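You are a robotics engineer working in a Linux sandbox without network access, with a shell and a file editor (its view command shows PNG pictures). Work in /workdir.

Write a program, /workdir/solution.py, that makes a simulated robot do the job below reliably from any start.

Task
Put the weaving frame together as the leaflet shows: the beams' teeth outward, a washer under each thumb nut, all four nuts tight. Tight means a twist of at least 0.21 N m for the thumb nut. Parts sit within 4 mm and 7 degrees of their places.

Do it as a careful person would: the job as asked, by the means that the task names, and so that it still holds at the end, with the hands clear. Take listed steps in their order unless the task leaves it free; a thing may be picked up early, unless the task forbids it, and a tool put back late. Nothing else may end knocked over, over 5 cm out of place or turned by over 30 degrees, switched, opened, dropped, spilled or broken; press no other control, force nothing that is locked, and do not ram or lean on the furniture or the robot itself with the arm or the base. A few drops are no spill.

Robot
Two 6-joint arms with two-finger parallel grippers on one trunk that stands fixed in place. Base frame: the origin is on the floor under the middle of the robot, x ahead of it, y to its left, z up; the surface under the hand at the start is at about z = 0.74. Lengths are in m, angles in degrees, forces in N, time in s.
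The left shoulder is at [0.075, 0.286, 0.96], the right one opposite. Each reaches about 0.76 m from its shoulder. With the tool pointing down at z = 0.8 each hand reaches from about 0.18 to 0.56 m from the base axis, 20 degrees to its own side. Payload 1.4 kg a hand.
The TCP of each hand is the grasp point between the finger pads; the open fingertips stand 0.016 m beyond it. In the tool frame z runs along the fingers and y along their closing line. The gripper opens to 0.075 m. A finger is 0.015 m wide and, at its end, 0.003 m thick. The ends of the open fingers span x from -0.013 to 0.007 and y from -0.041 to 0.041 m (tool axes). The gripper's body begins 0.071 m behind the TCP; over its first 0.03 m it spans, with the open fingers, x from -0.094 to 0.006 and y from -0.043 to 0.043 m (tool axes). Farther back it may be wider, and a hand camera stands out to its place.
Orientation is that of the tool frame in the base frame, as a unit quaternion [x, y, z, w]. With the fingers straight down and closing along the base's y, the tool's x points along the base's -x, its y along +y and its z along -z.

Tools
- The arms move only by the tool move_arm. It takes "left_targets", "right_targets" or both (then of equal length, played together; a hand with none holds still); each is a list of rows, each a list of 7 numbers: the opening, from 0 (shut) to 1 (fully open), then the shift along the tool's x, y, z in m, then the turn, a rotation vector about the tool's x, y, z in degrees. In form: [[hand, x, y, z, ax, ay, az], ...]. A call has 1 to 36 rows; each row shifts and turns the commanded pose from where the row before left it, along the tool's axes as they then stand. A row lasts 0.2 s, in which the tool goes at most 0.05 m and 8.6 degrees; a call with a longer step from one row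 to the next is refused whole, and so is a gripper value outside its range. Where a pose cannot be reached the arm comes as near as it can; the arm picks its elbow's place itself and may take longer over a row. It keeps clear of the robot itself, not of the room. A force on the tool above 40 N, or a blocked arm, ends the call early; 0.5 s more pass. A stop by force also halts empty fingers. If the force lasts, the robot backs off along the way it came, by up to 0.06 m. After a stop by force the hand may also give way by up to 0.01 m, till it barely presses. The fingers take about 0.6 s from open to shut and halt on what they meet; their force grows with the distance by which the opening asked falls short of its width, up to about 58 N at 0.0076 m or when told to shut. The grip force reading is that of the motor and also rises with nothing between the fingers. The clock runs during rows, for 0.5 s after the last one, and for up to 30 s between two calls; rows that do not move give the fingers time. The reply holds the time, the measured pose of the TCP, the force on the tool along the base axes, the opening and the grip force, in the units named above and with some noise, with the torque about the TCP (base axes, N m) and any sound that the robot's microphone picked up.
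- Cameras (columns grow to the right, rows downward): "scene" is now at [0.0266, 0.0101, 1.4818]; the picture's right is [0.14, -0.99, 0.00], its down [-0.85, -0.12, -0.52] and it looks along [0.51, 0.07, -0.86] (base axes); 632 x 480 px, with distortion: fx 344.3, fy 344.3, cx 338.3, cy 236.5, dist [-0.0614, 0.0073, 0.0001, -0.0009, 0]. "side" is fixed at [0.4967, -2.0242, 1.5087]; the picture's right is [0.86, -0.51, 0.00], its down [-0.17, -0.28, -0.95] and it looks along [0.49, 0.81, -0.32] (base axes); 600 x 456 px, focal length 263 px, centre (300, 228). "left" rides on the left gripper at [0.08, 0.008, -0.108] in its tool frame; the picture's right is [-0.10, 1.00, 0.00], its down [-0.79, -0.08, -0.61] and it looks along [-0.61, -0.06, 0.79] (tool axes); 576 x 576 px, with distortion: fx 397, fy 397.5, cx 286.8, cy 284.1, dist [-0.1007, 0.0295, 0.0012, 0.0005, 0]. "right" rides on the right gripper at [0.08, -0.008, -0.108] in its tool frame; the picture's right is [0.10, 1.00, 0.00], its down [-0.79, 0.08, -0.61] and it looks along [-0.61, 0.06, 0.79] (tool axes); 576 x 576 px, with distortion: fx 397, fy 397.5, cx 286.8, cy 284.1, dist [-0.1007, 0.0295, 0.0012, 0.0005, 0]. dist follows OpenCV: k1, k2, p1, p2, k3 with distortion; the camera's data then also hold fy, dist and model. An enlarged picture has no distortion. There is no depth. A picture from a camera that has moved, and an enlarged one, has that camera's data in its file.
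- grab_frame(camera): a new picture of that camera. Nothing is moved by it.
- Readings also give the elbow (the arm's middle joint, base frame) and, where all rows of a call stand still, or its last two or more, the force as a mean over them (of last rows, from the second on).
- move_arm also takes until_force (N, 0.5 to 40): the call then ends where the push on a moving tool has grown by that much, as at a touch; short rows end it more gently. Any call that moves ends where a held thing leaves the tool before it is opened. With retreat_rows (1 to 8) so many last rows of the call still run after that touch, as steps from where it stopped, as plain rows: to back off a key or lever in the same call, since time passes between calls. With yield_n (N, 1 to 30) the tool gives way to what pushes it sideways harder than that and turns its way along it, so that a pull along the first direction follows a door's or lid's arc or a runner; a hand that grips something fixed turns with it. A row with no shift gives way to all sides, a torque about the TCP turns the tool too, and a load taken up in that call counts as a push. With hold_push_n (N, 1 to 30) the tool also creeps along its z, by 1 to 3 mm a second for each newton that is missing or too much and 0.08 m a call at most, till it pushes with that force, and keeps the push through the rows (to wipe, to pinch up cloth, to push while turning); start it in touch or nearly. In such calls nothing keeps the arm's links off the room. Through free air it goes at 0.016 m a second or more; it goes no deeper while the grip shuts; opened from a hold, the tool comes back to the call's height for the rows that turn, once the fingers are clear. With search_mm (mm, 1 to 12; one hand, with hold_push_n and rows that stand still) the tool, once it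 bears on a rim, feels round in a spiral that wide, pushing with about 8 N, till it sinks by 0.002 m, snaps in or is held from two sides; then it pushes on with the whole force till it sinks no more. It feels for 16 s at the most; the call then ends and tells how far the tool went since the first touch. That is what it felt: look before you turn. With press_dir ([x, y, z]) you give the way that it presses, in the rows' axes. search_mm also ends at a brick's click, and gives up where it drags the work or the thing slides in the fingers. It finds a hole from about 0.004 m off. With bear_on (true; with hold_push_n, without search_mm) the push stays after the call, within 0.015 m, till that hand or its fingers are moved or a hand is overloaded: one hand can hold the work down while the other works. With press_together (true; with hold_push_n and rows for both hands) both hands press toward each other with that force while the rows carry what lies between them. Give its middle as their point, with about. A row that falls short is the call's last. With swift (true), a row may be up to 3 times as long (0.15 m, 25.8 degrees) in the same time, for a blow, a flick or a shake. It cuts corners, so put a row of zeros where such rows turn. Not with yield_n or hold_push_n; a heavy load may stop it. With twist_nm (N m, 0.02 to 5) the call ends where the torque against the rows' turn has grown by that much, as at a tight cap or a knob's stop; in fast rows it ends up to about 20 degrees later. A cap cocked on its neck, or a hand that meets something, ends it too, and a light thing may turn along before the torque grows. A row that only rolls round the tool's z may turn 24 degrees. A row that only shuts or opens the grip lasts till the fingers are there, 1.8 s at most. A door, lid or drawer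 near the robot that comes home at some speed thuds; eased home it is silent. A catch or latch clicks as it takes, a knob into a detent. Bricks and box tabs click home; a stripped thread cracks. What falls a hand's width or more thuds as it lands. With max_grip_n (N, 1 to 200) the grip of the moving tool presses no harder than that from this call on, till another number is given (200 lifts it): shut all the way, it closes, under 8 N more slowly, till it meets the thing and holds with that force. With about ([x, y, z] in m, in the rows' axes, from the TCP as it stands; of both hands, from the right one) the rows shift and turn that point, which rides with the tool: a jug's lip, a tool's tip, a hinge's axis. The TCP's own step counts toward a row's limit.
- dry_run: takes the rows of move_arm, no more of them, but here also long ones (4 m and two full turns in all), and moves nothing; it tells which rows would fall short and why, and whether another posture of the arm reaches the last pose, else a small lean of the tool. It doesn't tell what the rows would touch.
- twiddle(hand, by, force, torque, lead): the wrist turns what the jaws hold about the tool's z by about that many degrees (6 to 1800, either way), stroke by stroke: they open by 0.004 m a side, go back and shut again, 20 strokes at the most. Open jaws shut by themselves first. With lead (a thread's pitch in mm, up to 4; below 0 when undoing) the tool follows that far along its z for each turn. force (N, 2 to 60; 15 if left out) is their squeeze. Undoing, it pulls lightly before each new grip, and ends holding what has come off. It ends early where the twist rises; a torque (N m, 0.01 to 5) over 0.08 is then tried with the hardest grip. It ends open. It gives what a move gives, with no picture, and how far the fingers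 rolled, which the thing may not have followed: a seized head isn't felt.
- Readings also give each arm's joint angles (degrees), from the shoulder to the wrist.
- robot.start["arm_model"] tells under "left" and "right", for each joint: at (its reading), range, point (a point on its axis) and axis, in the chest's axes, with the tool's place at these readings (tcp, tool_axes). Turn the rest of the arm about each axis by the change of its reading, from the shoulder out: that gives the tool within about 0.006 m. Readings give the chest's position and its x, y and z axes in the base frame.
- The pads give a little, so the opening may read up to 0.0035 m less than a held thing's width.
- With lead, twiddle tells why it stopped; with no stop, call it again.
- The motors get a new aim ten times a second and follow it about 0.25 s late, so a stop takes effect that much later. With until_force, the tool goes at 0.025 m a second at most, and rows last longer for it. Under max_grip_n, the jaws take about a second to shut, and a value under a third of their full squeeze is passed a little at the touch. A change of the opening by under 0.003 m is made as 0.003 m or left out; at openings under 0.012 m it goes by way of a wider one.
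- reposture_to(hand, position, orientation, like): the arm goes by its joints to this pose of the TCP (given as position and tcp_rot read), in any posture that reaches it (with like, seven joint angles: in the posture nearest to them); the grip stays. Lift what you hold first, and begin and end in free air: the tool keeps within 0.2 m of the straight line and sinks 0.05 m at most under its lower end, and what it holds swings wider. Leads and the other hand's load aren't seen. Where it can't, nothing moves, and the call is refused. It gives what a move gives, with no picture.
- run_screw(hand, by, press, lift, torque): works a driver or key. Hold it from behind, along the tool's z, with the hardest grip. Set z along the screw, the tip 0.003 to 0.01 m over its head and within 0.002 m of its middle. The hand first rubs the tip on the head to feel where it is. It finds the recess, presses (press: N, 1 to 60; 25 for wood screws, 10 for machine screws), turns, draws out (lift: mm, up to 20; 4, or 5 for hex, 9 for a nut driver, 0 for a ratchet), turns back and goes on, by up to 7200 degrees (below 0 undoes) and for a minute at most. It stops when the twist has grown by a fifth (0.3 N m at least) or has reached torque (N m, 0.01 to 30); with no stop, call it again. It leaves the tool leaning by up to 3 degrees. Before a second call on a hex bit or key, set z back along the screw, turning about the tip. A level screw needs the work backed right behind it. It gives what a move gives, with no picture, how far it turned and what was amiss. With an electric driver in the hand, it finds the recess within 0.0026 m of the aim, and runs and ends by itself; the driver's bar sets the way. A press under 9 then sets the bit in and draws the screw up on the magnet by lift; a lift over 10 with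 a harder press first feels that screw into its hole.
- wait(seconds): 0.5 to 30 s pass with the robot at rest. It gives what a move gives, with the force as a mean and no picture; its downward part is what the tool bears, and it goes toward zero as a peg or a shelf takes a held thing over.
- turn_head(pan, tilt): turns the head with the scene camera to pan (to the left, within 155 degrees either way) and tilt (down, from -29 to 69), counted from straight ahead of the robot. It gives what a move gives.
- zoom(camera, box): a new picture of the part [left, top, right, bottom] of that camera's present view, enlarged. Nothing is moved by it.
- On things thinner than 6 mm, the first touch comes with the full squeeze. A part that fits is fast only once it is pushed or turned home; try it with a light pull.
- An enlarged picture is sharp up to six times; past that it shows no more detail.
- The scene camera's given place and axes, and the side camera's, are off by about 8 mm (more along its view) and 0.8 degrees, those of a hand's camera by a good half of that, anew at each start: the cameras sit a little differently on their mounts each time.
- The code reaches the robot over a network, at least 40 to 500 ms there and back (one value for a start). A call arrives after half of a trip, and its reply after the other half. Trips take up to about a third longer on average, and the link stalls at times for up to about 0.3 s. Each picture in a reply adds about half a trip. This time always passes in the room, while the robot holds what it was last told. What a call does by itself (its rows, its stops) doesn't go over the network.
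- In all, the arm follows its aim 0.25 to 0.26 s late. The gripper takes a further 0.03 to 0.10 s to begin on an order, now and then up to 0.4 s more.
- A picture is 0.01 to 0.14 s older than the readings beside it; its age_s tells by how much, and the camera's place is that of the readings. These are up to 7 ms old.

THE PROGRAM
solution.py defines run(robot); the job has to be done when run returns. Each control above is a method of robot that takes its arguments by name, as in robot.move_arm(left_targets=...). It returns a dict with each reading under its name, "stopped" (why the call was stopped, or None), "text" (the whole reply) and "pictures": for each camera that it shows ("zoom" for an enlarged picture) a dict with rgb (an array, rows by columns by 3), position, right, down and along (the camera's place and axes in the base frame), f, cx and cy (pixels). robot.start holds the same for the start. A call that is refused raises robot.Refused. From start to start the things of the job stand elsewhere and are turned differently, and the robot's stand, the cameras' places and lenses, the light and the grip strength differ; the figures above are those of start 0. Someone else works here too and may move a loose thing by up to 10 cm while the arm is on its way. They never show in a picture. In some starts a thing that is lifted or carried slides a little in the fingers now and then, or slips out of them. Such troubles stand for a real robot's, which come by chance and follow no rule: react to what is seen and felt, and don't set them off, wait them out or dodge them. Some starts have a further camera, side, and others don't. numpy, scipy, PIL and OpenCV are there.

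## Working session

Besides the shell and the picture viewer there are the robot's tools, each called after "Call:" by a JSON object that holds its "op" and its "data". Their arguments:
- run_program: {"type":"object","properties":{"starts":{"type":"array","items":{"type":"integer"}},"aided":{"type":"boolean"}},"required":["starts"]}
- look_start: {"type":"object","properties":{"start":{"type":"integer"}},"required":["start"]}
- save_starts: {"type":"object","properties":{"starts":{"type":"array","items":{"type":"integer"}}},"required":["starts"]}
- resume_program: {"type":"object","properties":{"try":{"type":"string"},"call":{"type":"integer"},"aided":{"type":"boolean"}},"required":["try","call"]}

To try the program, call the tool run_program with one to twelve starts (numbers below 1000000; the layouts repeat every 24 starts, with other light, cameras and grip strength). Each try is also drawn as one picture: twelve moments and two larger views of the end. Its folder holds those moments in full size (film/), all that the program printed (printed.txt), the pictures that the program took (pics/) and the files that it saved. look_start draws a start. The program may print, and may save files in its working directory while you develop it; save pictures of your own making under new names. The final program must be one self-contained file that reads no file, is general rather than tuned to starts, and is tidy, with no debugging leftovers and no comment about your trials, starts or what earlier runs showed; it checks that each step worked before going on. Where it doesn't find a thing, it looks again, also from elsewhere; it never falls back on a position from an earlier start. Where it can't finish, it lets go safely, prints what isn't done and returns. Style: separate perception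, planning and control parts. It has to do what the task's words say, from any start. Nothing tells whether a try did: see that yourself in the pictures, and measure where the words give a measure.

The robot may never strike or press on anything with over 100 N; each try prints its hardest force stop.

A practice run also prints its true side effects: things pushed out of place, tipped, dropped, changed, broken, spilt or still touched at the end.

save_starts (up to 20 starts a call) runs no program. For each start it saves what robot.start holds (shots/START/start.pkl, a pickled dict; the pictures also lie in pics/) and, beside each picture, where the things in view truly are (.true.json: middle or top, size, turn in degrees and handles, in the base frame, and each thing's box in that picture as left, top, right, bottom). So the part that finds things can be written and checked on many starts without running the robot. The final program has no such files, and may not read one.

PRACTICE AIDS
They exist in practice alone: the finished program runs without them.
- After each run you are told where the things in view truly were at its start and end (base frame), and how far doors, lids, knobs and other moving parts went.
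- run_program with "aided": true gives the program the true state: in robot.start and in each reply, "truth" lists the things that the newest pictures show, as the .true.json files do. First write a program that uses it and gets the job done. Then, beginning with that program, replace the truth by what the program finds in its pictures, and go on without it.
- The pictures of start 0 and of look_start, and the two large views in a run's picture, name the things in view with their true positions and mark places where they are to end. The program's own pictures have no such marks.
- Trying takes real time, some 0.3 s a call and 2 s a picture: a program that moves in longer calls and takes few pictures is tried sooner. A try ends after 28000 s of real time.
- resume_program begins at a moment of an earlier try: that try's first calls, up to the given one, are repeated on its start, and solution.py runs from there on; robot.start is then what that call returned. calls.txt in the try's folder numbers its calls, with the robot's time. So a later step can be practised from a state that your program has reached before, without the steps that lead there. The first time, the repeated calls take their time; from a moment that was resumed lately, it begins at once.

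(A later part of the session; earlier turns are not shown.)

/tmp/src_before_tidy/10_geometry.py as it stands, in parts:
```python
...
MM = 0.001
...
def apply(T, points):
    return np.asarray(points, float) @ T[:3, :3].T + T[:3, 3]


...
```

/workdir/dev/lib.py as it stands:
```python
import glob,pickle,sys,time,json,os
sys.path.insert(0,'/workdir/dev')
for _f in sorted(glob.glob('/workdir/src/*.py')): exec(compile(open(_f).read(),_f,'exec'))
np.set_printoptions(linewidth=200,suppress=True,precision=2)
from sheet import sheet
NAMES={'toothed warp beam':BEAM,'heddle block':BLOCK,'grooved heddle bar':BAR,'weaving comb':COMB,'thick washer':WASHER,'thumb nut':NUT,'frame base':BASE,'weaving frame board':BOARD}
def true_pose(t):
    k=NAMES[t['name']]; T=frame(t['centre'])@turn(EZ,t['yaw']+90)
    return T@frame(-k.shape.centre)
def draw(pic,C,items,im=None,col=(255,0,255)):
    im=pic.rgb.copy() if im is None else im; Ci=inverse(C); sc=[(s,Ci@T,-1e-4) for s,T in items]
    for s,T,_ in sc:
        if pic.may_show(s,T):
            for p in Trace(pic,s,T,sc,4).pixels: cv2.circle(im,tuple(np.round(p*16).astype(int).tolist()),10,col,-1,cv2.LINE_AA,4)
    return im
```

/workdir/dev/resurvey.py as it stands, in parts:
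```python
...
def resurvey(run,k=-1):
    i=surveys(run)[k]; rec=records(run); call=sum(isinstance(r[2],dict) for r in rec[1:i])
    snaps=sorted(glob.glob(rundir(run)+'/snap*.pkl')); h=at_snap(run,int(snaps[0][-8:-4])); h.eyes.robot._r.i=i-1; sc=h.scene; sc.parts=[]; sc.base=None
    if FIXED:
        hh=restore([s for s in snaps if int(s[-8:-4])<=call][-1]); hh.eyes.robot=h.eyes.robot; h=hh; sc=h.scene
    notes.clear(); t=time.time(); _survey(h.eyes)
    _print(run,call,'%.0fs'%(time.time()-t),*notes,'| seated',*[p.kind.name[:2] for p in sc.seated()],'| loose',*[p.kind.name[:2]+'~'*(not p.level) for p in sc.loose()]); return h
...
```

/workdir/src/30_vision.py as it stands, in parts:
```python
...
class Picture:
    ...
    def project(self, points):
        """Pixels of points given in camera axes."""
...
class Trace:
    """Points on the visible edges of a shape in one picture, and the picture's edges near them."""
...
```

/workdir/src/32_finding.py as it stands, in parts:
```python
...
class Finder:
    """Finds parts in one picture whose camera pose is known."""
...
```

Call:
{"op": "run_program", "data": {"starts": [12,13,14,15,16,17,18,19,20,21,22,23]}}

```text
start 12: the program ran to its end; ended at 1473 s after 733 calls; force stops 0; side effects: none; picture: runs/036_start12/film.png
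truly, at the start (base frame, m): toothed warp beam middle [0.51, 0.37, 0.767], turned -90.0 degrees; heddle block middle [0.553, 0.011, 0.772], turned 164.0 degrees; toothed warp beam middle [0.51, 0.44, 0.767], turned -90.0 degrees; heddle block middle [0.411, -0.161, 0.772], turned 133.0 degrees; grooved heddle bar middle [0.44, 0.581, 0.76], turned 152.0 degrees; weaving comb middle [0.62, -0.19, 0.789], turned -90.0 degrees; thick washer middle [0.545, -0.03, 0.759], turned -90.0 degrees; thick washer middle [0.545, -0.085, 0.759], turned -90.0 degrees; thick washer middle [0.545, -0.14, 0.759], turned -90.0 degrees; thick washer middle [0.545, -0.195, 0.759], turned -90.0 degrees; thumb nut middle [0.438, 0.001, 0.756], turned 5.0 degrees; thumb nut middle [0.437, -0.053, 0.756], turned -112.0 degrees; thumb nut middle [0.375, -0.232, 0.756], turned 2.0 degrees; thumb nut middle [0.478, -0.171, 0.756], turned -173.0 degrees; frame base middle [0.52, 0.17, 0.776], turned -90.0 degrees; weaving frame board middle [0.51, 0.17, 0.754], turned -90.0 degrees
truly, at the end (base frame, m): toothed warp beam middle [0.523, 0.287, 0.777], turned 90.0 degrees; heddle block middle [0.448, 0.143, 0.78], turned 90.0 degrees; toothed warp beam middle [0.524, 0.058, 0.777], turned -90.0 degrees; heddle block middle [0.598, 0.143, 0.78], turned 90.0 degrees; grooved heddle bar middle [0.523, 0.144, 0.794], turned 90.0 degrees; weaving comb middle [0.522, 0.213, 0.791], turned -90.0 degrees; thick washer middle [0.597, 0.283, 0.787], turned -23.0 degrees; thick washer middle [0.448, 0.282, 0.787], turned 91.0 degrees; thumb nut middle [0.598, 0.063, 0.796], turned -10.0 degrees; thumb nut middle [0.598, 0.283, 0.796], turned -36.0 degrees; thumb nut middle [0.448, 0.282, 0.796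], turned -38.0 degrees; thumb nut middle [0.448, 0.062, 0.796], turned -101.0 degrees
The weaving frame is put together.

start 13: the program ran to its end; ended at 1491 s after 755 calls; force stops 0; side effects: none; picture: runs/036_start13/film.png
truly, at the start (base frame, m): toothed warp beam middle [0.46, 0.22, 0.767], turned -90.0 degrees; heddle block middle [0.57, -0.18, 0.776], turned -90.0 degrees; toothed warp beam middle [0.46, 0.29, 0.767], turned -90.0 degrees; heddle block middle [0.57, -0.25, 0.776], turned -90.0 degrees; grooved heddle bar middle [0.51, 0.416, 0.76], turned -55.0 degrees; weaving comb middle [0.57, -0.34, 0.789], turned -90.0 degrees; thick washer middle [0.495, -0.18, 0.759], turned -90.0 degrees; thick washer middle [0.495, -0.235, 0.759], turned -90.0 degrees; thick washer middle [0.495, -0.29, 0.759], turned -90.0 degrees; thick washer middle [0.495, -0.345, 0.759], turned -90.0 degrees; thumb nut middle [0.351, -0.192, 0.756], turned -153.0 degrees; thumb nut middle [0.328, -0.399, 0.756], turned -46.0 degrees; thumb nut middle [0.436, -0.312, 0.756], turned -125.0 degrees; thumb nut middle [0.36, -0.253, 0.756], turned 85.0 degrees; frame base middle [0.47, 0.02, 0.776], turned -90.0 degrees; weaving frame board middle [0.46, 0.02, 0.754], turned -90.0 degrees
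truly, at the end (base frame, m): toothed warp beam middle [0.463, -0.095, 0.777], turned -91.0 degrees; heddle block middle [0.539, -0.011, 0.78], turned -91.0 degrees; toothed warp beam middle [0.468, 0.134, 0.777], turned 89.0 degrees; heddle block middle [0.389, -0.009, 0.78], turned -91.0 degrees; grooved heddle bar middle [0.464, -0.01, 0.794], turned -91.0 degrees; weaving comb middle [0.466, 0.06, 0.791], turned 89.0 degrees; thick washer middle [0.538, -0.091, 0.787], turned -24.0 degrees; thick washer middle [0.542, 0.128, 0.787], turned -46.0 degrees; thick washer middle [0.388, -0.088, 0.787], turned 110.0 degrees; thumb nut middle [0.542, 0.128, 0.796], turned -102.0 degrees; thumb nut middle [0.388, -0.089, 0.796], turned -9.0 degrees; thumb nut middle [0.538, -0.092, 0.796], turned -170.0 degrees; thumb nut middle [0.392, 0.131, 0.796], turned -179.0 degrees
Looking again: the comb does not go on.
The weaving frame is put together.

start 14: the program ran to its end; ended at 1222 s after 635 calls; force stops 0; side effects: none; picture: runs/036_start14/film.png
truly, at the start (base frame, m): toothed warp beam middle [0.41, 0.27, 0.767], turned -90.0 degrees; heddle block middle [0.52, -0.13, 0.776], turned -90.0 degrees; toothed warp beam middle [0.41, 0.34, 0.767], turned -90.0 degrees; heddle block middle [0.484, -0.256, 0.772], turned -105.0 degrees; grooved heddle bar middle [0.483, 0.483, 0.76], turned 107.0 degrees; weaving comb middle [0.52, -0.29, 0.789], turned -90.0 degrees; thick washer middle [0.445, -0.13, 0.759], turned -90.0 degrees; thick washer middle [0.445, -0.185, 0.759], turned -90.0 degrees; thick washer middle [0.445, -0.24, 0.759], turned -90.0 degrees; thick washer middle [0.445, -0.295, 0.759], turned -90.0 degrees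; thumb nut middle [0.354, -0.099, 0.756], turned -176.0 degrees; thumb nut middle [0.274, -0.359, 0.75], turned -18.0 degrees; thumb nut middle [0.336, -0.239, 0.756], turned -92.0 degrees; thumb nut middle [0.274, -0.259, 0.756], turned -85.0 degrees; frame base middle [0.42, 0.07, 0.776], turned -90.0 degrees; weaving frame board middle [0.41, 0.07, 0.754], turned -90.0 degrees
truly, at the end (base frame, m): toothed warp beam middle [0.42, -0.045, 0.777], turned -90.0 degrees; heddle block middle [0.495, 0.04, 0.78], turned -90.0 degrees; toothed warp beam middle [0.42, 0.185, 0.777], turned 90.0 degrees; heddle block middle [0.344, 0.04, 0.78], turned -90.0 degrees; grooved heddle bar middle [0.421, 0.039, 0.794], turned 90.0 degrees; weaving comb middle [0.419, 0.11, 0.791], turned -90.0 degrees; thick washer middle [0.495, 0.181, 0.787], turned 50.0 degrees; thick washer middle [0.494, -0.039, 0.787], turned 13.0 degrees; thick washer middle [0.344, -0.04, 0.787], turned 135.0 degrees; thumb nut middle [0.495, 0.18, 0.796], turned -137.0 degrees; thumb nut middle [0.345, 0.18, 0.796], turned 101.0 degrees; thumb nut middle [0.495, -0.04, 0.796], turned -169.0 degrees; thumb nut middle [0.345, -0.04, 0.796], turned -1.0 degrees
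The weaving frame is put together.

start 15: the program ran to its end; ended at 1348 s after 751 calls; force stops 0; side effects: none; picture: runs/036_start15/film.png
truly, at the start (base frame, m): toothed warp beam middle [0.41, 0.32, 0.767], turned -90.0 degrees; heddle block middle [0.443, -0.317, 0.753], turned 20.0 degrees; toothed warp beam middle [0.41, 0.39, 0.767], turned -90.0 degrees; heddle block middle [0.581, -0.225, 0.755], turned -32.0 degrees; grooved heddle bar middle [0.41, 0.471, 0.766], turned -90.0 degrees; weaving comb middle [0.52, -0.24, 0.789], turned -90.0 degrees; thick washer middle [0.445, -0.08, 0.759], turned -90.0 degrees; thick washer middle [0.445, -0.135, 0.759], turned -90.0 degrees; thick washer middle [0.445, -0.19, 0.759], turned -90.0 degrees; thick washer middle [0.445, -0.245, 0.759], turned -90.0 degrees; thumb nut middle [0.387, -0.106, 0.756], turned 69.0 degrees; thumb nut middle [0.298, -0.108, 0.756], turned -31.0 degrees; thumb nut middle [0.318, -0.241, 0.756], turned -66.0 degrees; thumb nut middle [0.299, -0.171, 0.756], turned -175.0 degrees; frame base middle [0.42, 0.12, 0.776], turned -90.0 degrees; weaving frame board middle [0.41, 0.12, 0.754], turned -90.0 degrees
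truly, at the end (base frame, m): toothed warp beam middle [0.421, 0.008, 0.777], turned -89.0 degrees; heddle block middle [0.494, 0.094, 0.78], turned 89.0 degrees; toothed warp beam middle [0.417, 0.237, 0.777], turned 91.0 degrees; heddle block middle [0.344, 0.091, 0.78], turned 91.0 degrees; grooved heddle bar middle [0.419, 0.093, 0.794], turned -89.0 degrees; weaving comb middle [0.418, 0.163, 0.791], turned -89.0 degrees; thick washer middle [0.495, 0.014, 0.787], turned -27.0 degrees; thumb nut middle [0.496, 0.014, 0.796], turned 65.0 degrees; thumb nut middle [0.492, 0.234, 0.796], turned 166.0 degrees; thumb nut middle [0.346, 0.012, 0.796], turned -74.0 degrees; thumb nut middle [0.342, 0.232, 0.796], turned -177.0 degrees
Looking again: the beam cannot be set down as it is held.
Looking again: a nut is not where it was.
Looking again: the block is not in the fingers as it was.
The weaving frame is put together.

start 16: the program ran to its end; ended at 878 s after 440 calls; force stops 0; side effects: none; picture: runs/036_start16/film.png
truly, at the start (base frame, m): toothed warp beam middle [0.51, 0.22, 0.767], turned -90.0 degrees; heddle block middle [0.514, -0.449, 0.755], turned 91.0 degrees; toothed warp beam middle [0.51, 0.29, 0.767], turned -90.0 degrees; heddle block middle [0.569, -0.241, 0.763], turned 78.0 degrees; grooved heddle bar middle [0.495, 0.425, 0.76], turned -97.0 degrees; weaving comb middle [0.62, -0.34, 0.789], turned -90.0 degrees; thick washer middle [0.545, -0.18, 0.759], turned -90.0 degrees; thick washer middle [0.547, -0.231, 0.76], turned -93.0 degrees; thick washer middle [0.545, -0.29, 0.759], turned -90.0 degrees; thick washer middle [0.545, -0.345, 0.759], turned -90.0 degrees; thumb nut middle [0.377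, -0.21, 0.756], turned 11.0 degrees; thumb nut middle [0.41, -0.397, 0.756], turned -167.0 degrees; thumb nut middle [0.377, -0.345, 0.756], turned 166.0 degrees; thumb nut middle [0.403, -0.266, 0.756], turned -137.0 degrees; frame base middle [0.52, 0.02, 0.776], turned -90.0 degrees; weaving frame board middle [0.51, 0.02, 0.754], turned -90.0 degrees
truly, at the end (base frame, m): toothed warp beam middle [0.52, -0.095, 0.777], turned -90.0 degrees; heddle block middle [0.514, -0.449, 0.755], turned 91.0 degrees; toothed warp beam middle [0.521, 0.135, 0.777], turned 90.0 degrees; heddle block middle [0.57, -0.241, 0.763], turned 77.0 degrees; grooved heddle bar middle [0.495, 0.425, 0.76], turned -97.0 degrees; weaving comb middle [0.62, -0.34, 0.789], turned -90.0 degrees; thick washer middle [0.595, 0.129, 0.787], turned -127.0 degrees; thick washer middle [0.547, -0.231, 0.76], turned -93.0 degrees; thick washer middle [0.594, -0.09, 0.787], turned -146.0 degrees; thick washer middle [0.446, -0.09, 0.787], turned -56.0 degrees; thumb nut middle [0.377, -0.21, 0.756], turned 11.0 degrees; thumb nut middle [0.41, -0.397, 0.756], turned -167.0 degrees; thumb nut middle [0.377, -0.345, 0.756], turned 166.0 degrees; thumb nut middle [0.403, -0.266, 0.756], turned -137.0 degrees
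Looking again: no washer can be taken to its place.
Looking again: no washer can be taken to its place.
Looking again: no washer can be taken to its place.
Looking again: no washer can be taken to its place.
Looking again: no washer can be taken to its place.
Looking again: no washer can be taken to its place.
Not done: a washer is not in its place; a nut is not in its place; a nut is not in its place; a nut is not in its place; a nut is not in its place; a block is not in its place; a block is not in its place; a bar is not in its place; a comb is not in its place.

start 17: the program ran to its end; ended at 991 s after 473 calls; force stops 0; side effects: none; picture: runs/036_start17/film.png
truly, at the start (base frame, m): toothed warp beam middle [0.51, 0.37, 0.767], turned -90.0 degrees; heddle block middle [0.571, -0.077, 0.767], turned -174.0 degrees; toothed warp beam middle [0.51, 0.44, 0.767], turned -90.0 degrees; heddle block middle [0.399, -0.136, 0.772], turned -116.0 degrees; grooved heddle bar middle [0.504, 0.557, 0.76], turned -47.0 degrees; weaving comb middle [0.62, -0.19, 0.789], turned -90.0 degrees; thick washer middle [0.545, -0.03, 0.759], turned -90.0 degrees; thick washer middle [0.545, -0.085, 0.761], turned -91.0 degrees; thick washer middle [0.545, -0.14, 0.759], turned -90.0 degrees; thick washer middle [0.545, -0.195, 0.759], turned -90.0 degrees; thumb nut middle [0.397, -0.029, 0.756], turned -108.0 degrees; thumb nut middle [0.381, -0.259, 0.751], turned 7.0 degrees; thumb nut middle [0.487, -0.1, 0.756], turned -87.0 degrees; thumb nut middle [0.657, -0.134, 0.756], turned 124.0 degrees; frame base middle [0.52, 0.17, 0.776], turned -90.0 degrees; weaving frame board middle [0.51, 0.17, 0.754], turned -90.0 degrees
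truly, at the end (base frame, m): toothed warp beam middle [0.52, 0.055, 0.777], turned -90.0 degrees; heddle block middle [0.572, -0.077, 0.767], turned -174.0 degrees; toothed warp beam middle [0.52, 0.284, 0.777], turned 90.0 degrees; heddle block middle [0.399, -0.136, 0.772], turned -116.0 degrees; grooved heddle bar middle [0.504, 0.557, 0.76], turned -47.0 degrees; weaving comb middle [0.62, -0.19, 0.789], turned -90.0 degrees; thick washer middle [0.596, 0.279, 0.787], turned -67.0 degrees; thick washer middle [0.545, -0.085, 0.761], turned -91.0 degrees; thick washer middle [0.444, 0.059, 0.787], turned -112.0 degrees; thick washer middle [0.595, 0.06, 0.787], turned -129.0 degrees; thumb nut middle [0.397, -0.029, 0.756], turned -108.0 degrees; thumb nut middle [0.381, -0.259, 0.751], turned 9.0 degrees; thumb nut middle [0.487, -0.1, 0.756], turned -87.0 degrees; thumb nut middle [0.661, -0.178, 0.756], turned 109.0 degrees
Looking again: a washer is not where it was.
Looking again: the nut has not come along.
Looking again: a washer is not where it was.
Looking again: no washer can be taken to its place.
Looking again: no washer can be taken to its place.
Looking again: no washer can be taken to its place.
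Not done: a washer is not in its place; a nut is not in its place; a nut is not in its place; a nut is not in its place; a nut is not in its place; a block is not in its place; a block is not in its place; a bar is not in its place; a comb is not in its place.

start 18: the program ran to its end; ended at 1246 s after 668 calls; force stops 0; side effects: none; picture: runs/036_start18/film.png
truly, at the start (base frame, m): toothed warp beam middle [0.41, 0.27, 0.767], turned -90.0 degrees; heddle block middle [0.483, -0.124, 0.772], turned 74.0 degrees; toothed warp beam middle [0.41, 0.34, 0.767], turned -90.0 degrees; heddle block middle [0.52, -0.2, 0.776], turned -90.0 degrees; grooved heddle bar middle [0.371, 0.513, 0.751], turned 89.0 degrees; weaving comb middle [0.52, -0.29, 0.789], turned -90.0 degrees; thick washer middle [0.445, -0.13, 0.759], turned -90.0 degrees; thick washer middle [0.445, -0.185, 0.759], turned -90.0 degrees; thick washer middle [0.445, -0.24, 0.759], turned -90.0 degrees; thick washer middle [0.445, -0.295, 0.759], turned -90.0 degrees; thumb nut middle [0.301, -0.127, 0.756], turned 173.0 degrees; thumb nut middle [0.397, -0.173, 0.756], turned 17.0 degrees; thumb nut middle [0.309, -0.282, 0.756], turned 120.0 degrees; thumb nut middle [0.491, -0.339, 0.756], turned -13.0 degrees; frame base middle [0.42, 0.07, 0.776], turned -90.0 degrees; weaving frame board middle [0.41, 0.07, 0.754], turned -90.0 degrees
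truly, at the end (base frame, m): toothed warp beam middle [0.417, -0.045, 0.777], turned -90.0 degrees; heddle block middle [0.491, 0.04, 0.78], turned 90.0 degrees; toothed warp beam middle [0.416, 0.184, 0.777], turned 90.0 degrees; heddle block middle [0.341, 0.039, 0.78], turned 90.0 degrees; grooved heddle bar middle [0.415, 0.039, 0.794], turned 90.0 degrees; weaving comb middle [0.417, 0.109, 0.791], turned 90.0 degrees; thick washer middle [0.491, 0.179, 0.787], turned -90.0 degrees; thick washer middle [0.491, -0.04, 0.787], turned -64.0 degrees; thick washer middle [0.342, -0.04, 0.787], turned 119.0 degrees; thumb nut middle [0.491, -0.041, 0.796], turned -69.0 degrees; thumb nut middle [0.492, 0.179, 0.796], turned -44.0 degrees; thumb nut middle [0.341, -0.04, 0.796], turned -160.0 degrees; thumb nut middle [0.342, 0.18, 0.796], turned -43.0 degrees
Looking again: a bar is not where it was.
The weaving frame is put together.

start 19: the program ran to its end; ended at 1809 s after 845 calls; force stops 0; side effects: none; picture: runs/036_start19/film.png
truly, at the start (base frame, m): toothed warp beam middle [0.46, 0.42, 0.767], turned -90.0 degrees; heddle block middle [0.371, -0.209, 0.763], turned -145.0 degrees; toothed warp beam middle [0.46, 0.49, 0.767], turned -90.0 degrees; heddle block middle [0.448, -0.141, 0.772], turned 71.0 degrees; grooved heddle bar middle [0.418, 0.63, 0.76], turned -168.0 degrees; weaving comb middle [0.57, -0.14, 0.789], turned -90.0 degrees; thick washer middle [0.495, 0.02, 0.759], turned -90.0 degrees; thick washer middle [0.495, -0.035, 0.759], turned -90.0 degrees; thick washer middle [0.495, -0.09, 0.759], turned -90.0 degrees; thick washer middle [0.495, -0.145, 0.759], turned -90.0 degrees; thumb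 nut middle [0.317, -0.176, 0.756], turned -143.0 degrees; thumb nut middle [0.318, -0.042, 0.756], turned 176.0 degrees; thumb nut middle [0.386, -0.11, 0.756], turned -33.0 degrees; thumb nut middle [0.456, -0.041, 0.756], turned 87.0 degrees; frame base middle [0.47, 0.22, 0.776], turned -90.0 degrees; weaving frame board middle [0.46, 0.22, 0.754], turned -90.0 degrees
truly, at the end (base frame, m): toothed warp beam middle [0.462, 0.102, 0.777], turned -93.0 degrees; heddle block middle [0.541, 0.183, 0.78], turned -92.0 degrees; toothed warp beam middle [0.473, 0.331, 0.777], turned 87.0 degrees; heddle block middle [0.391, 0.19, 0.78], turned 87.0 degrees; grooved heddle bar middle [0.465, 0.187, 0.794], turned 87.0 degrees; weaving comb middle [0.469, 0.256, 0.791], turned -93.0 degrees; thick washer middle [0.388, 0.11, 0.787], turned -107.0 degrees; thick washer middle [0.398, 0.33, 0.787], turned -54.0 degrees; thumb nut middle [0.397, 0.329, 0.796], turned -160.0 degrees; thumb nut middle [0.547, 0.323, 0.796], turned 19.0 degrees; thumb nut middle [0.387, 0.11, 0.796], turned -100.0 degrees; thumb nut middle [0.537, 0.103, 0.796], turned 104.0 degrees
Looking again: the washer cannot be set down as it is held.
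Looking again: a comb is not where it was.
The weaving frame is put together.

start 20: the program ran to its end; ended at 493 s after 274 calls; force stops 0; side effects: none; picture: runs/036_start20/film.png
truly, at the start (base frame, m): toothed warp beam middle [0.51, 0.22, 0.767], turned -90.0 degrees; heddle block middle [0.374, -0.181, 0.772], turned 112.0 degrees; toothed warp beam middle [0.51, 0.29, 0.767], turned -90.0 degrees; heddle block middle [0.566, -0.286, 0.764], turned -83.0 degrees; grooved heddle bar middle [0.518, 0.433, 0.76], turned 78.0 degrees; weaving comb middle [0.62, -0.34, 0.789], turned -90.0 degrees; thick washer middle [0.545, -0.18, 0.759], turned -90.0 degrees; thick washer middle [0.545, -0.235, 0.759], turned -90.0 degrees; thick washer middle [0.539, -0.295, 0.759], turned -64.0 degrees; thick washer middle [0.545, -0.345, 0.759], turned -90.0 degrees; thumb nut middle [0.389, -0.232, 0.756], turned -103.0 degrees; thumb nut middle [0.429, -0.155, 0.756], turned -75.0 degrees; thumb nut middle [0.481, -0.283, 0.756], turned -47.0 degrees; thumb nut middle [0.395, -0.294, 0.756], turned 121.0 degrees; frame base middle [0.52, 0.02, 0.776], turned -90.0 degrees; weaving frame board middle [0.51, 0.02, 0.754], turned -90.0 degrees
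truly, at the end (base frame, m): toothed warp beam middle [0.52, -0.095, 0.777], turned -90.0 degrees; heddle block middle [0.374, -0.181, 0.772], turned 112.0 degrees; toothed warp beam middle [0.52, 0.135, 0.777], turned 90.0 degrees; heddle block middle [0.566, -0.287, 0.763], turned -81.0 degrees; grooved heddle bar middle [0.518, 0.433, 0.76], turned 78.0 degrees; weaving comb middle [0.62, -0.34, 0.789], turned -90.0 degrees; thick washer middle [0.595, 0.129, 0.787], turned -127.0 degrees; thick washer middle [0.595, -0.09, 0.787], turned -13.0 degrees; thick washer middle [0.539, -0.295, 0.759], turned -64.0 degrees; thick washer middle [0.445, -0.09, 0.787], turned 138.0 degrees; thumb nut middle [0.389, -0.232, 0.756], turned -103.0 degrees; thumb nut middle [0.429, -0.155, 0.756], turned -75.0 degrees; thumb nut middle [0.481, -0.283, 0.756], turned -47.0 degrees; thumb nut middle [0.395, -0.294, 0.756], turned 121.0 degrees
Looking again: no washer can be taken to its place.
Looking again: no washer can be taken to its place.
Looking again: no washer can be taken to its place.
Looking again: no washer can be taken to its place.
Looking again: no washer can be taken to its place.
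Looking again: no washer can be taken to its place.
Not done: a washer is not in its place; a nut is not in its place; a nut is not in its place; a nut is not in its place; a nut is not in its place; a block is not in its place; a block is not in its place; a bar is not in its place; a comb is not in its place.

start 21: the program ran to its end; ended at 1516 s after 749 calls; force stops 0; side effects: none; picture: runs/036_start21/film.png
truly, at the start (base frame, m): toothed warp beam middle [0.46, 0.27, 0.767], turned -90.0 degrees; heddle block middle [0.57, -0.13, 0.776], turned -90.0 degrees; toothed warp beam middle [0.46, 0.34, 0.767], turned -90.0 degrees; heddle block middle [0.324, -0.28, 0.772], turned -44.0 degrees; grooved heddle bar middle [0.527, 0.466, 0.76], turned -119.0 degrees; weaving comb middle [0.57, -0.29, 0.789], turned -90.0 degrees; thick washer middle [0.495, -0.13, 0.759], turned -90.0 degrees; thick washer middle [0.495, -0.185, 0.759], turned -90.0 degrees; thick washer middle [0.495, -0.24, 0.759], turned -90.0 degrees; thick washer middle [0.495, -0.295, 0.759], turned -90.0 degrees; thumb nut middle [0.356, -0.159, 0.756], turned 122.0 degrees; thumb nut middle [0.407, -0.101, 0.756], turned 117.0 degrees; thumb nut middle [0.43, -0.326, 0.756], turned -168.0 degrees; thumb nut middle [0.607, -0.198, 0.756], turned -61.0 degrees; frame base middle [0.47, 0.07, 0.776], turned -90.0 degrees; weaving frame board middle [0.46, 0.07, 0.754], turned -90.0 degrees
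truly, at the end (base frame, m): toothed warp beam middle [0.468, -0.044, 0.777], turned -90.0 degrees; heddle block middle [0.542, 0.041, 0.78], turned -90.0 degrees; toothed warp beam middle [0.468, 0.186, 0.777], turned 90.0 degrees; heddle block middle [0.393, 0.042, 0.78], turned -91.0 degrees; grooved heddle bar middle [0.468, 0.041, 0.794], turned -90.0 degrees; weaving comb middle [0.468, 0.111, 0.791], turned -90.0 degrees; thick washer middle [0.542, -0.038, 0.787], turned 1.0 degrees; thick washer middle [0.392, -0.038, 0.787], turned -16.0 degrees; thick washer middle [0.544, 0.18, 0.787], turned -16.0 degrees; thumb nut middle [0.542, -0.039, 0.796], turned 54.0 degrees; thumb nut middle [0.543, 0.181, 0.796], turned 106.0 degrees; thumb nut middle [0.392, -0.039, 0.796], turned 143.0 degrees; thumb nut middle [0.393, 0.181, 0.796], turned 164.0 degrees
The weaving frame is put together.

start 22: the program ran to its end; ended at 1394 s after 736 calls; force stops 0; side effects: none; picture: runs/036_start22/film.png
truly, at the start (base frame, m): toothed warp beam middle [0.46, 0.42, 0.767], turned -90.0 degrees; heddle block middle [0.454, -0.035, 0.772], turned 115.0 degrees; toothed warp beam middle [0.46, 0.49, 0.767], turned -90.0 degrees; heddle block middle [0.57, -0.05, 0.776], turned -90.0 degrees; grooved heddle bar middle [0.412, 0.61, 0.76], turned -81.0 degrees; weaving comb middle [0.57, -0.14, 0.789], turned -90.0 degrees; thick washer middle [0.495, 0.02, 0.759], turned -90.0 degrees; thick washer middle [0.495, -0.035, 0.759], turned -90.0 degrees; thick washer middle [0.495, -0.09, 0.759], turned -90.0 degrees; thick washer middle [0.495, -0.145, 0.759], turned -90.0 degrees; thumb nut middle [0.386, 0.044, 0.756], turned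 36.0 degrees; thumb nut middle [0.315, 0.042, 0.756], turned 87.0 degrees; thumb nut middle [0.321, -0.122, 0.756], turned -25.0 degrees; thumb nut middle [0.373, -0.175, 0.756], turned -166.0 degrees; frame base middle [0.47, 0.22, 0.776], turned -90.0 degrees; weaving frame board middle [0.46, 0.22, 0.754], turned -90.0 degrees
truly, at the end (base frame, m): toothed warp beam middle [0.473, 0.106, 0.777], turned -89.0 degrees; heddle block middle [0.547, 0.191, 0.78], turned 91.0 degrees; toothed warp beam middle [0.471, 0.336, 0.777], turned 90.0 degrees; heddle block middle [0.397, 0.19, 0.78], turned -89.0 degrees; grooved heddle bar middle [0.471, 0.191, 0.794], turned -89.0 degrees; weaving comb middle [0.471, 0.26, 0.791], turned -90.0 degrees; thick washer middle [0.396, 0.33, 0.787], turned -97.0 degrees; thick washer middle [0.398, 0.11, 0.787], turned -109.0 degrees; thumb nut middle [0.548, 0.111, 0.796], turned -34.0 degrees; thumb nut middle [0.395, 0.33, 0.796], turned -52.0 degrees; thumb nut middle [0.545, 0.331, 0.796], turned -125.0 degrees; thumb nut middle [0.398, 0.11, 0.796], turned 147.0 degrees
The weaving frame is put together.

start 23: the program ran to its end; ended at 1048 s after 450 calls; force stops 0; side effects: none; picture: runs/036_start23/film.png
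truly, at the start (base frame, m): toothed warp beam middle [0.51, 0.27, 0.767], turned -90.0 degrees; heddle block middle [0.62, -0.13, 0.776], turned -90.0 degrees; toothed warp beam middle [0.51, 0.34, 0.767], turned -90.0 degrees; heddle block middle [0.586, -0.325, 0.772], turned 115.0 degrees; grooved heddle bar middle [0.483, 0.485, 0.76], turned -72.0 degrees; weaving comb middle [0.62, -0.29, 0.789], turned -90.0 degrees; thick washer middle [0.545, -0.13, 0.759], turned -90.0 degrees; thick washer middle [0.545, -0.185, 0.759], turned -90.0 degrees; thick washer middle [0.545, -0.24, 0.759], turned -90.0 degrees; thick washer middle [0.545, -0.295, 0.759], turned -90.0 degrees; thumb nut middle [0.439, -0.174, 0.756], turned -146.0 degrees; thumb nut middle [0.369, -0.134, 0.756], turned 84.0 degrees; thumb nut middle [0.401, -0.259, 0.756], turned 167.0 degrees; thumb nut middle [0.653, -0.338, 0.756], turned -174.0 degrees; frame base middle [0.52, 0.07, 0.776], turned -90.0 degrees; weaving frame board middle [0.51, 0.07, 0.754], turned -90.0 degrees
truly, at the end (base frame, m): toothed warp beam middle [0.52, -0.045, 0.777], turned -90.0 degrees; heddle block middle [0.62, -0.13, 0.776], turned -90.0 degrees; toothed warp beam middle [0.521, 0.185, 0.777], turned 90.0 degrees; heddle block middle [0.586, -0.325, 0.772], turned 115.0 degrees; grooved heddle bar middle [0.483, 0.485, 0.76], turned -72.0 degrees; weaving comb middle [0.391, -0.302, 0.786], turned -150.0 degrees; thick washer middle [0.445, 0.18, 0.787], turned -127.0 degrees; thick washer middle [0.445, -0.04, 0.787], turned 136.0 degrees; thick washer middle [0.595, -0.04, 0.787], turned 7.0 degrees; thick washer middle [0.595, 0.179, 0.787], turned -4.0 degrees; thumb nut middle [0.595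, -0.04, 0.802], turned -54.0 degrees; thumb nut middle [0.595, 0.18, 0.802], turned 145.0 degrees; thumb nut middle [0.401, -0.259, 0.756], turned 167.0 degrees; thumb nut middle [0.653, -0.338, 0.756], turned -174.0 degrees
Looking again: a nut is not where it was.
Looking again: a nut is not where it was.
Looking again: a nut is not where it was.
Looking again: a nut is not where it was.
Looking again: a nut is not where it was.
Looking again: a nut is not where it was.
Not done: a nut is not in its place; a nut is not in its place; a nut is not tight; a nut is not tight; a block is not in its place; a block is not in its place; a bar is not in its place; a comb is not in its place.
```

```bash
cd /workdir; for s in 16 17 20 23; do echo "== $s"; grep -E "SURVEY" runs/036_start$s/log.txt | sed 's/  */ /g; s/\[ /[/g' | sed -n '1p;$p' | cut -c1-420; done; W=130 dev/L 036_start17 "MOVE|SLIDE|slid|SETBACK|FOUND" | tail -22; W=130 dev/L 036_start23 "MOVE|SLIDE|slid|SETBACK|FOUND" | tail -24; ls runs/036_start16/pics | head -30 | tr '\n' ' '
```

```text
== 16
[15] SURVEY 20s base [525. 20.] beam [516 290 767]; beam [516 220 767]; comb [623 -340 789]; block [517 -448 755]; block~ [575 -241 762]; bar [501 425 760]; nut [381 -209 756]; nut [407 -265 756]; nut [414 -396 756]; nut [381 -344 756]; washer [549 -290 759]; washer [549 -345 759]; washer [549 -180 759] seated 0
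[420] SURVEY 8s base [525. 19.9] comb [623 -340 789]; block [517 -448 755]; block~ [573 -241 763]; bar [501 425 760]; nut [407 -265 756]; nut [381 -209 756]; nut [414 -396 756]; nut [381 -344 756] seated 5
== 17
[15] SURVEY 25s base [518.4 182.6] beam [506 382 767]; beam [505 452 767]; comb [622 -176 789]; block [401 -124 772]; block~ [574 -64 767]; bar [498 569 760]; nut [398 -18 756]; nut [489 -88 756]; nut [659 -119 756]; nut~ [384 -247 752]; washer [547 -127 759]; washer [548 -182 759]; washer [546 -17 759] seated 0
[465] SURVEY 10s base [518. 182.6] comb [622 -176 789]; block [401 -124 772]; block~ [574 -64 767]; bar [498 569 760]; nut [488 -87 756]; nut [398 -18 756]; nut [663 -163 756]; nut~ [384 -247 751] seated 5
== 20
[15] SURVEY 19s base [502.4 -0.8] beam [491 269 767]; beam [491 199 767]; comb [604 -360 789]; block [358 -203 772]; block~ [550 -307 763]; bar [497 412 760]; nut [413 -176 756]; nut [373 -253 756]; nut [379 -315 756]; nut [465 -304 756]; washer [530 -365 759]; washer [529 -201 759]; washer [529 -255 759]; washer~ [668 138 749] seated 0
[274] SURVEY 14s base [502.5 -0.8] comb [604 -360 789]; block [358 -203 772]; block~ [550 -307 764]; bar [497 412 760]; nut [413 -176 756]; nut [379 -315 756]; nut [465 -304 756]; nut [373 -253 756]; washer~ [668 141 749] seated 5
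== 23
[13] SURVEY 29s base [520.9 78.1] beam [510 348 767]; beam [510 278 767]; comb [622 -281 789]; block [621 -121 776]; block [588 -316 772]; bar [483 493 760]; nut [371 -126 756]; nut [441 -166 756]; nut [655 -329 756]; nut [645 -324 767]; washer [547 -286 759]; washer [547 -122 759]; washer [547 -177 759]; washer [547 -231 759] seated 0
[444] SURVEY 16s base [520.9 78.6] comb [393 -294 786]; block [621 -121 776]; block [588 -316 772]; bar [483 493 760]; nut [655 -329 756]; nut [645 -324 767] seated 8
== 036_start17
[36] MOVE left beam from [505.9 382.4 767.] cost 1.0 lean 20 w 0.0357 to 0 t=104
[73] MOVE left beam from [505.1 452.7 767.] cost 13.0 lean 10 w 0.0357 to (([388.4, 116.6, 749.]), -89, 0) t=218
[94] MOVE left beam from [383.8 117.2 757.] cost 5.8 lean 0 w 0.0357 to 1 t=258
[122] MOVE left washer from [545.8 -17.3 758.8] cost 3.1 lean 35 w 0.022 to 0 t=322
[150] MOVE right washer from [547.6 -181.9 758.8] cost 11.6 lean 45 w 0.022 to 1 t=424
[181] MOVE right washer from [546.8 -126.7 758.9] cost 1.1 lean 20 w 0.022 to 3 t=515
[240] SLIDE right washer [573.9 -142.2 759.8] by [0. -50. 0.] lean 16
[242] False FOUND AGAIN 0/0 False 1s
[242] SETBACK Looking again: a washer is not where it was. come_over<slide<carry<fill<work sim 405 real 649
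[292] SLIDE right nut [658.5 -119.5 756.] by [0. -30. 0.] lean 37
[301] True FOUND AGAIN 3/0 True 0s
[301] slid to [659.2 -146.7 756.] True
[301] SLIDE right nut [659.2 -146.7 756.] by [10. -20. 0.] lean 47
[308] False FOUND AGAIN 0/0 True 2s
[308] SETBACK Looking again: the nut has not come along. slide<carry<fill<work sim 567 real 814
[334] SLIDE right washer [466.7 -34.3 759.7] by [-40. -120. 0.] lean 10
[338] False FOUND AGAIN 0/0 False 1s
[338] SETBACK Looking again: a washer is not where it was. come_over<slide<carry<fill<work sim 645 real 885
[408] SETBACK Looking again: no washer can be taken to its place. fill<work sim 816 real 1048
[454] SETBACK Looking again: no washer can be taken to its place. fill<work sim 929 real 1158
[471] SETBACK Looking again: no washer can be taken to its place. fill<work sim 963 real 1210
[193] MOVE right washer from [546.5 -176.9 758.9] cost 1.1 lean 0 w 0.022 to 3 t=587
[234] MOVE right washer from [546.2 -121.8 759.] cost 10.6 lean 20 w 0.022 to (([386.5, 17.5, 751.]), 0, 0) t=688
[254] MOVE left washer from [387.1 16.5 751.] cost 1.6 lean 0 w 0.022 to 2 t=748
[280] MOVE left nut from [370.7 -126.4 756.2] cost 2.0 lean 28 w 0.029 to 0 t=823
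[306] MOVE right nut from [440.7 -166.2 756.] cost 4.5 lean 35 w 0.029 to 1 t=893
[334] MOVE right comb from [621.7 -281.2 789.] cost 6.7 lean 28 w 0.0074 to (([392.5, -294.5, 749.]), 120, 0) t=968
[358] MOVE right nut from [645.5 -323.6 767.] cost 4.0 lean 35 w 0.029 to 3 t=1012
[360] False FOUND AGAIN 0/0 True 1s
[360] SETBACK Looking again: a nut is not where it was. come_over<take<carry<fill<work sim 758 real 1019
[372] MOVE right nut from [645.5 -323.6 767.] cost 7.6 lean 35 w 0.029 to 3 t=1049
[375] False FOUND AGAIN 0/0 True 1s
[375] SETBACK Looking again: a nut is not where it was. come_over<take<carry<fill<work sim 802 real 1064
[385] MOVE right nut from [645.5 -323.6 767.] cost 7.8 lean 48 w 0.029 to 3 t=1089
[388] False FOUND AGAIN 0/0 True 1s
[388] SETBACK Looking again: a nut is not where it was. come_over<take<carry<fill<work sim 842 real 1104
[419] MOVE right nut from [645.5 -323.6 767.] cost 9.6 lean 35 w 0.029 to 3 t=1193
[421] False FOUND AGAIN 0/0 True 2s
[421] SETBACK Looking again: a nut is not where it was. come_over<take<carry<fill<work sim 953 real 1201
[431] MOVE right nut from [645.5 -323.6 767.] cost 9.8 lean 48 w 0.029 to 3 t=1225
[434] False FOUND AGAIN 0/0 True 2s
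[434] SETBACK Looking again: a nut is not where it was. come_over<take<carry<fill<work sim 994 real 1240
[444] MOVE right nut from [645.5 -323.6 767.] cost 11.7 lean 35 w 0.029 to 3 t=1265
[447] False FOUND AGAIN 0/0 True 1s
[447] SETBACK Looking again: a nut is not where it was. come_over<take<carry<fill<work sim 1034 real 1278
000_left.json 000_left.png 000_right.json 000_right.png 000_scene.json 000_scene.png 000_side.json 000_side.png 006_scene.json 006_scene.png 008_scene.json 008_scene.png 009_zoom.json 009_zoom.png 010_zoom.json 010_zoom.png 011_zoom.json 011_zoom.png 012_zoom.json 012_zoom.png 013_zoom.json 013_zoom.png 014_zoom.json 014_zoom.png 015_zoom.json 015_zoom.png 016_zoom.json 016_zoom.png 019_left.json 019_left.png 
```

```bash
cd /workdir; cat dev/resurvey.py; cat dev/t1.py; cat dev/t5.py | head -40; cat dev/t10.py
```

```text
# resurvey.py RUN[:k] ... : redoes a run's surveys (the k-th, default last) from scratch with the present code
exec(open('/workdir/dev/replay.py').read())
def surveys(run):
    rec=records(run); return [i for i in range(len(rec)-1) if rec[i][0]=='grab_frame' and rec[i][1]['camera']=='scene' and rec[i+1][0]=='zoom']
J=Finder.judge; notes=[]
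def judge(self,kind,pose,level,leeway):
    m,b=J(self,kind,pose,level,leeway)
    if leeway==1.5 and m>.3: notes.append(f'{kind.name[:2]}{m:.2f}')
    return m,b
Finder.judge=judge
def resurvey(run,k=-1):
    i=surveys(run)[k]; rec=records(run); call=sum(isinstance(r[2],dict) for r in rec[1:i])
    snaps=sorted(glob.glob(rundir(run)+'/snap*.pkl')); h=at_snap(run,int(snaps[0][-8:-4])); h.eyes.robot._r.i=i-1; sc=h.scene; sc.parts=[]; sc.base=None
    if FIXED:
        hh=restore([s for s in snaps if int(s[-8:-4])<=call][-1]); hh.eyes.robot=h.eyes.robot; h=hh; sc=h.scene
    notes.clear(); t=time.time(); _survey(h.eyes)
    _print(run,call,'%.0fs'%(time.time()-t),*notes,'| seated',*[p.kind.name[:2] for p in sc.seated()],'| loose',*[p.kind.name[:2]+'~'*(not p.level) for p in sc.loose()]); return h
FIXED='-f' in sys.argv
if __name__=='__main__':
  for a in sys.argv[1:]:
    if a!='-f': r,_,k=a.partition(':'); resurvey(r,int(k or -1))
exec(open('/workdir/dev/lib.py').read())
NAMES={'toothed warp beam':BEAM,'heddle block':BLOCK,'grooved heddle bar':BAR,'weaving comb':COMB,'thick washer':WASHER,'thumb nut':NUT,'frame base':BASE,'weaving frame board':BOARD}
out={}
for s in (0,1,3,4,6,7,8,10,26,29,33,35):
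    L=pickle.load(open(f'/workdir/runs/009_start{s}/log.pkl','rb')); t0=time.time()
    pic=Picture(L[0]['reply']['pictures']['scene']); B=find_board(pic); t1=time.time()
    M=mosaic([e['reply']['pictures']['zoom'] for e in L[1:]]); t2=time.time()
    v=Unknown(pic.read_pose,spread_of(9,.8)); b=Unknown(B,spread_of((20,20,.01),(.01,.01,2)),[(BOARD.shape,np.eye(4))])
    Fit(pic,v,np.eye(4),[b],spacing=3).run(rounds(12)); s1=b.support
    Fit(M,v,np.eye(4),[b]).run(rounds(12))
    tr=L[0]['truth0']; Bt=[t for t in tr if t['name']=='weaving frame board'][0]['centre']
    print(s,(b.pose[:2,3]-Bt[:2])*1000,round(heading(b.pose[:3,0]),2),round(s1,2),round(b.support,2),M.rgb.shape,np.array([t1-t0,t2-t1,time.time()-t2]))
    # true world: put camera relative to the true board
    C=frame([Bt[0],Bt[1],BOARD_TOP])@inverse(b.pose)@v.pose
    out[s]=dict(tiles=[e['reply']['pictures']['zoom'] for e in L[1:]],full=L[0]['reply']['pictures']['scene'],C=C,B=frame([Bt[0],Bt[1],BOARD_TOP]),truth=tr)
    if s==7: cv2.imwrite('/workdir/pics/s.png',M.rgb[...,::-1])
pickle.dump(out,open('/workdir/dev/surveys.pkl','wb'))
exec(open('/workdir/dev/lib.py').read())
D=pickle.load(open('/workdir/dev/surveys.pkl','rb'))
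class R: pass
def setup(s):
    d=D[s]; r=R(); r.start=pickle.load(open('/workdir/shots/0/start.pkl','rb')); arms=[Arm(r,x) for x in('left','right')]; sc=Scene(); sc.board=Body(BOARD,d['B']); e=Eyes(r,sc)
    pic=mosaic(d["tiles"]); set_white(pic,d["C"],sc.board.pose); f=Finder(pic,d["C"],sc.board); e.find_base(f); e.find_parts(f); sc.surroundings=obstacles(Picture(d['full']),d['C'],sc)
    return sc,arms
def scene_of(s):
    f=f'/workdir/dev/scenes/{s}.pkl'
    if not os.path.exists(f):
        sc,arms=setup(s); os.makedirs('/workdir/dev/scenes',exist_ok=True)
        pickle.dump((sc.board.pose,sc.base.pose,[(p.kind.name,p.pose,p.level) for p in sc.parts],sc.surroundings.heights.astype(np.float16)),open(f,'wb'))
    B,b,ps,h=pickle.load(open(f,'rb')); r=R(); r.start=pickle.load(open('/workdir/shots/0/start.pkl','rb')); arms=[Arm(r,x) for x in('left','right')]; sc=Scene()
    arms[0].partner,arms[1].partner=arms[::-1]; sc.board=Body(BOARD,B); sc.base=Body(BASE,b); sc.parts=[Body(globals()[n.upper()],T,l) for n,T,l in ps]; sc.surroundings=Terrain(np.where(h<.745,BENCH_TOP,h).astype(np.float32))
    return sc,arms
if __name__=='__main__':
  ims=[]
  for s in D:
    if any(a.isdigit() for a in sys.argv) and str(s) not in sys.argv: continue
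    sc,arms=scene_of(s); h=sc.terrain().heights; ims.append(np.dstack([np.clip((h[::-1,::-1]-.73)*2000,0,255).astype(np.uint8)[130:700]]*3)); out=[]; t0=time.time()
    for k in STEPS:
        for i in range(14):
            if not sc.vacant(k): break
            m=next_move(sc,arms,k)
            if m is None: out.append(f'NO MOVE {k.name} {sc.vacant(k)}'); break
            p=m.part; lean=angle_between((p.pose@m.grasp)[:3,2],-EZ); out.append(f"{p.kind.name[:2]}{m.arm.side[0].upper()}{lean:.0f}>{'s' if m.place is None else m.place}({m.cost:.0f})")
            if m.place is None: p.put(m.stopover); p.level=True
            else: p.put(sc.place_pose(k,m.place),sc.base); p.place=m.place
    print(s,*out,f'{time.time()-t0:.0f}s')
  sheet(ims,'/workdir/pics/s.png',3,450)
# whole job in the kinematic fake, from a real run's first snapshot (its scene and calibration)
exec(open('/workdir/dev/t7.py').read().split("if __name__")[0])
class _U(pickle.Unpickler):
    def persistent_load(s,i): return None if i in('robot','None') else globals()[i]
for run in sys.argv[1:]:
    fs=sorted(glob.glob(f'/workdir/runs/{run}*/snap*.pkl'))
    h0=_U(open(fs[0],'rb')).load()[1]; h1=_U(open(fs[min(4,len(fs)-1)],'rb')).load()[1]
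    _f=globals().get('_faked') or faked; _faked=_f
    def faked(s,sc=None):
        h,r=_faked(s,sc)
        for a,b in zip(h.arms,h1.arms): a.calibration.values=b.calibration.values.copy(); a.calibration.values[30:]=0
        return h,r
    whole(run,h0.scene)
```

```bash
cd /workdir; export OMP_NUM_THREADS=1 OPENBLAS_NUM_THREADS=1; cat > dev/spot.py <<'E'
# spot.py COLS HALF_MM run:k:x:y ... : the k-th survey's mosaic around a point (program's frame, mm), raw and with the scene drawn in
exec(open('/workdir/dev/resurvey.py').read().split("if __name__")[0])
_F=Finder.__init__; last=[]
def _F2(self,*a): _F(self,*a); last[:]=[self]
Finder.__init__=_F2
def spot(f,sc,x,y,half,S):
    pic=f.picture; c=pic.project(apply(f.back,np.array([[x,y,760.]])*MM))[0]; h=half*MM/f.cell*f.relief.step; k=S/(2*h)
    M=np.array([[k,0,-k*(c[0]-h)],[0,k,-k*(c[1]-h)]]); im=cv2.warpAffine(pic.rgb,M,(S,S),flags=cv2.INTER_CUBIC); im2=im.copy()
    bodies=[sc.board,sc.base]+sc.parts; scen=[(b.kind.shape,f.back@b.pose,-1e-4) for b in bodies]
    for s_,T,_ in scen:
        for p in Trace(pic,s_,T,scen,1.5).pixels: cv2.circle(im2,tuple(np.round((M@np.r_[p,1])*16).astype(int).tolist()),10,(255,0,255),-1,cv2.LINE_AA,4)
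    return np.vstack([im,im2])
if __name__=='__main__':
    cols,half=map(int,sys.argv[1:3]); ims=[]
    for a in sys.argv[3:]:
        r,k,x,y=a.split(':'); h=resurvey(r,int(k)); ims.append(spot(last[0],h.scene,int(x),int(y),half,1280//cols))
    cv2.imwrite('/workdir/pics/s.png',np.hstack(ims)[...,::-1])
E
python3 dev/spot.py 4 55 036_start16:0:565:-240 036_start17:0:565:-66 036_start20:0:540:-310 036_start23:0:630:-320 | cut -c1-250
```

```text
036_start16 6 9s be1.05 be1.05 co1.06 wa1.08 wa1.12 wa1.11 | seated | loose be be co bl bl~ ba nu nu nu nu wa wa wa
036_start17 5 10s be1.05 be0.99 co1.00 wa1.02 wa0.32 wa1.06 wa1.04 | seated | loose be be co bl bl~ ba nu nu nu nu~ wa wa wa
036_start20 6 10s be1.05 be1.07 co1.07 wa1.16 wa1.13 wa1.16 | seated | loose be be co bl bl~ ba nu nu nu nu wa wa wa wa~
036_start23 6 18s be1.03 be1.05 co1.00 bl1.21 wa1.14 wa1.10 wa1.07 wa1.15 | seated | loose be be co bl bl ba nu nu nu nu wa wa wa wa
```

View /workdir/pics/s.png

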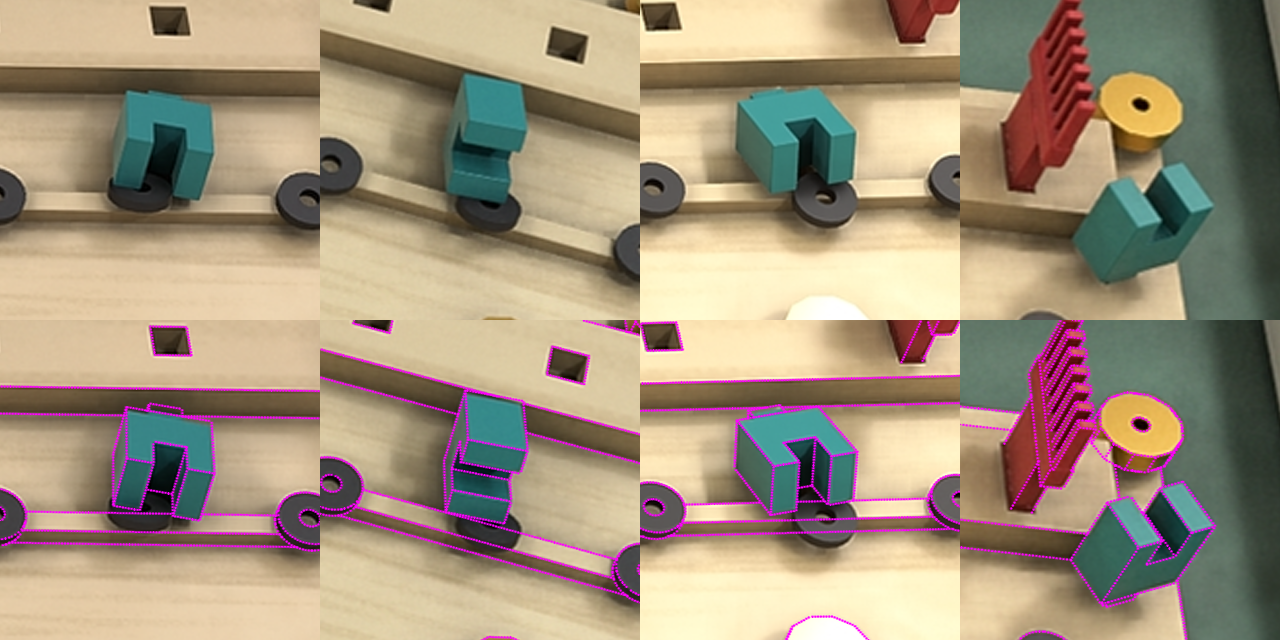

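Call:
{"op": "save_starts", "data": {"starts": [12,13,14,15,16,17,18,19,20,21,22,23]}}

```text
shots/12: start.pkl, pics/000_scene.true.json, pics/000_right.true.json, pics/000_left.true.json, pics/000_side.true.json
shots/13: start.pkl, pics/000_scene.true.json, pics/000_right.true.json, pics/000_left.true.json, pics/000_side.true.json
shots/14: start.pkl, pics/000_scene.true.json, pics/000_right.true.json, pics/000_left.true.json, pics/000_side.true.json
shots/15: start.pkl, pics/000_scene.true.json, pics/000_right.true.json, pics/000_left.true.json, pics/000_side.true.json
shots/16: start.pkl, pics/000_scene.true.json, pics/000_right.true.json, pics/000_left.true.json, pics/000_side.true.json
shots/17: start.pkl, pics/000_scene.true.json, pics/000_right.true.json, pics/000_left.true.json, pics/000_side.true.json
shots/18: start.pkl, pics/000_scene.true.json, pics/000_right.true.json, pics/000_left.true.json, pics/000_side.true.json
shots/19: start.pkl, pics/000_scene.true.json, pics/000_right.true.json, pics/000_left.true.json, pics/000_side.true.json
shots/20: start.pkl, pics/000_scene.true.json, pics/000_right.true.json, pics/000_left.true.json, pics/000_side.true.json
shots/21: start.pkl, pics/000_scene.true.json, pics/000_right.true.json, pics/000_left.true.json, pics/000_side.true.json
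shots/22: start.pkl, pics/000_scene.true.json, pics/000_right.true.json, pics/000_left.true.json, pics/000_side.true.json
shots/23: start.pkl, pics/000_scene.true.json, pics/000_right.true.json, pics/000_left.true.json, pics/000_side.true.json
```

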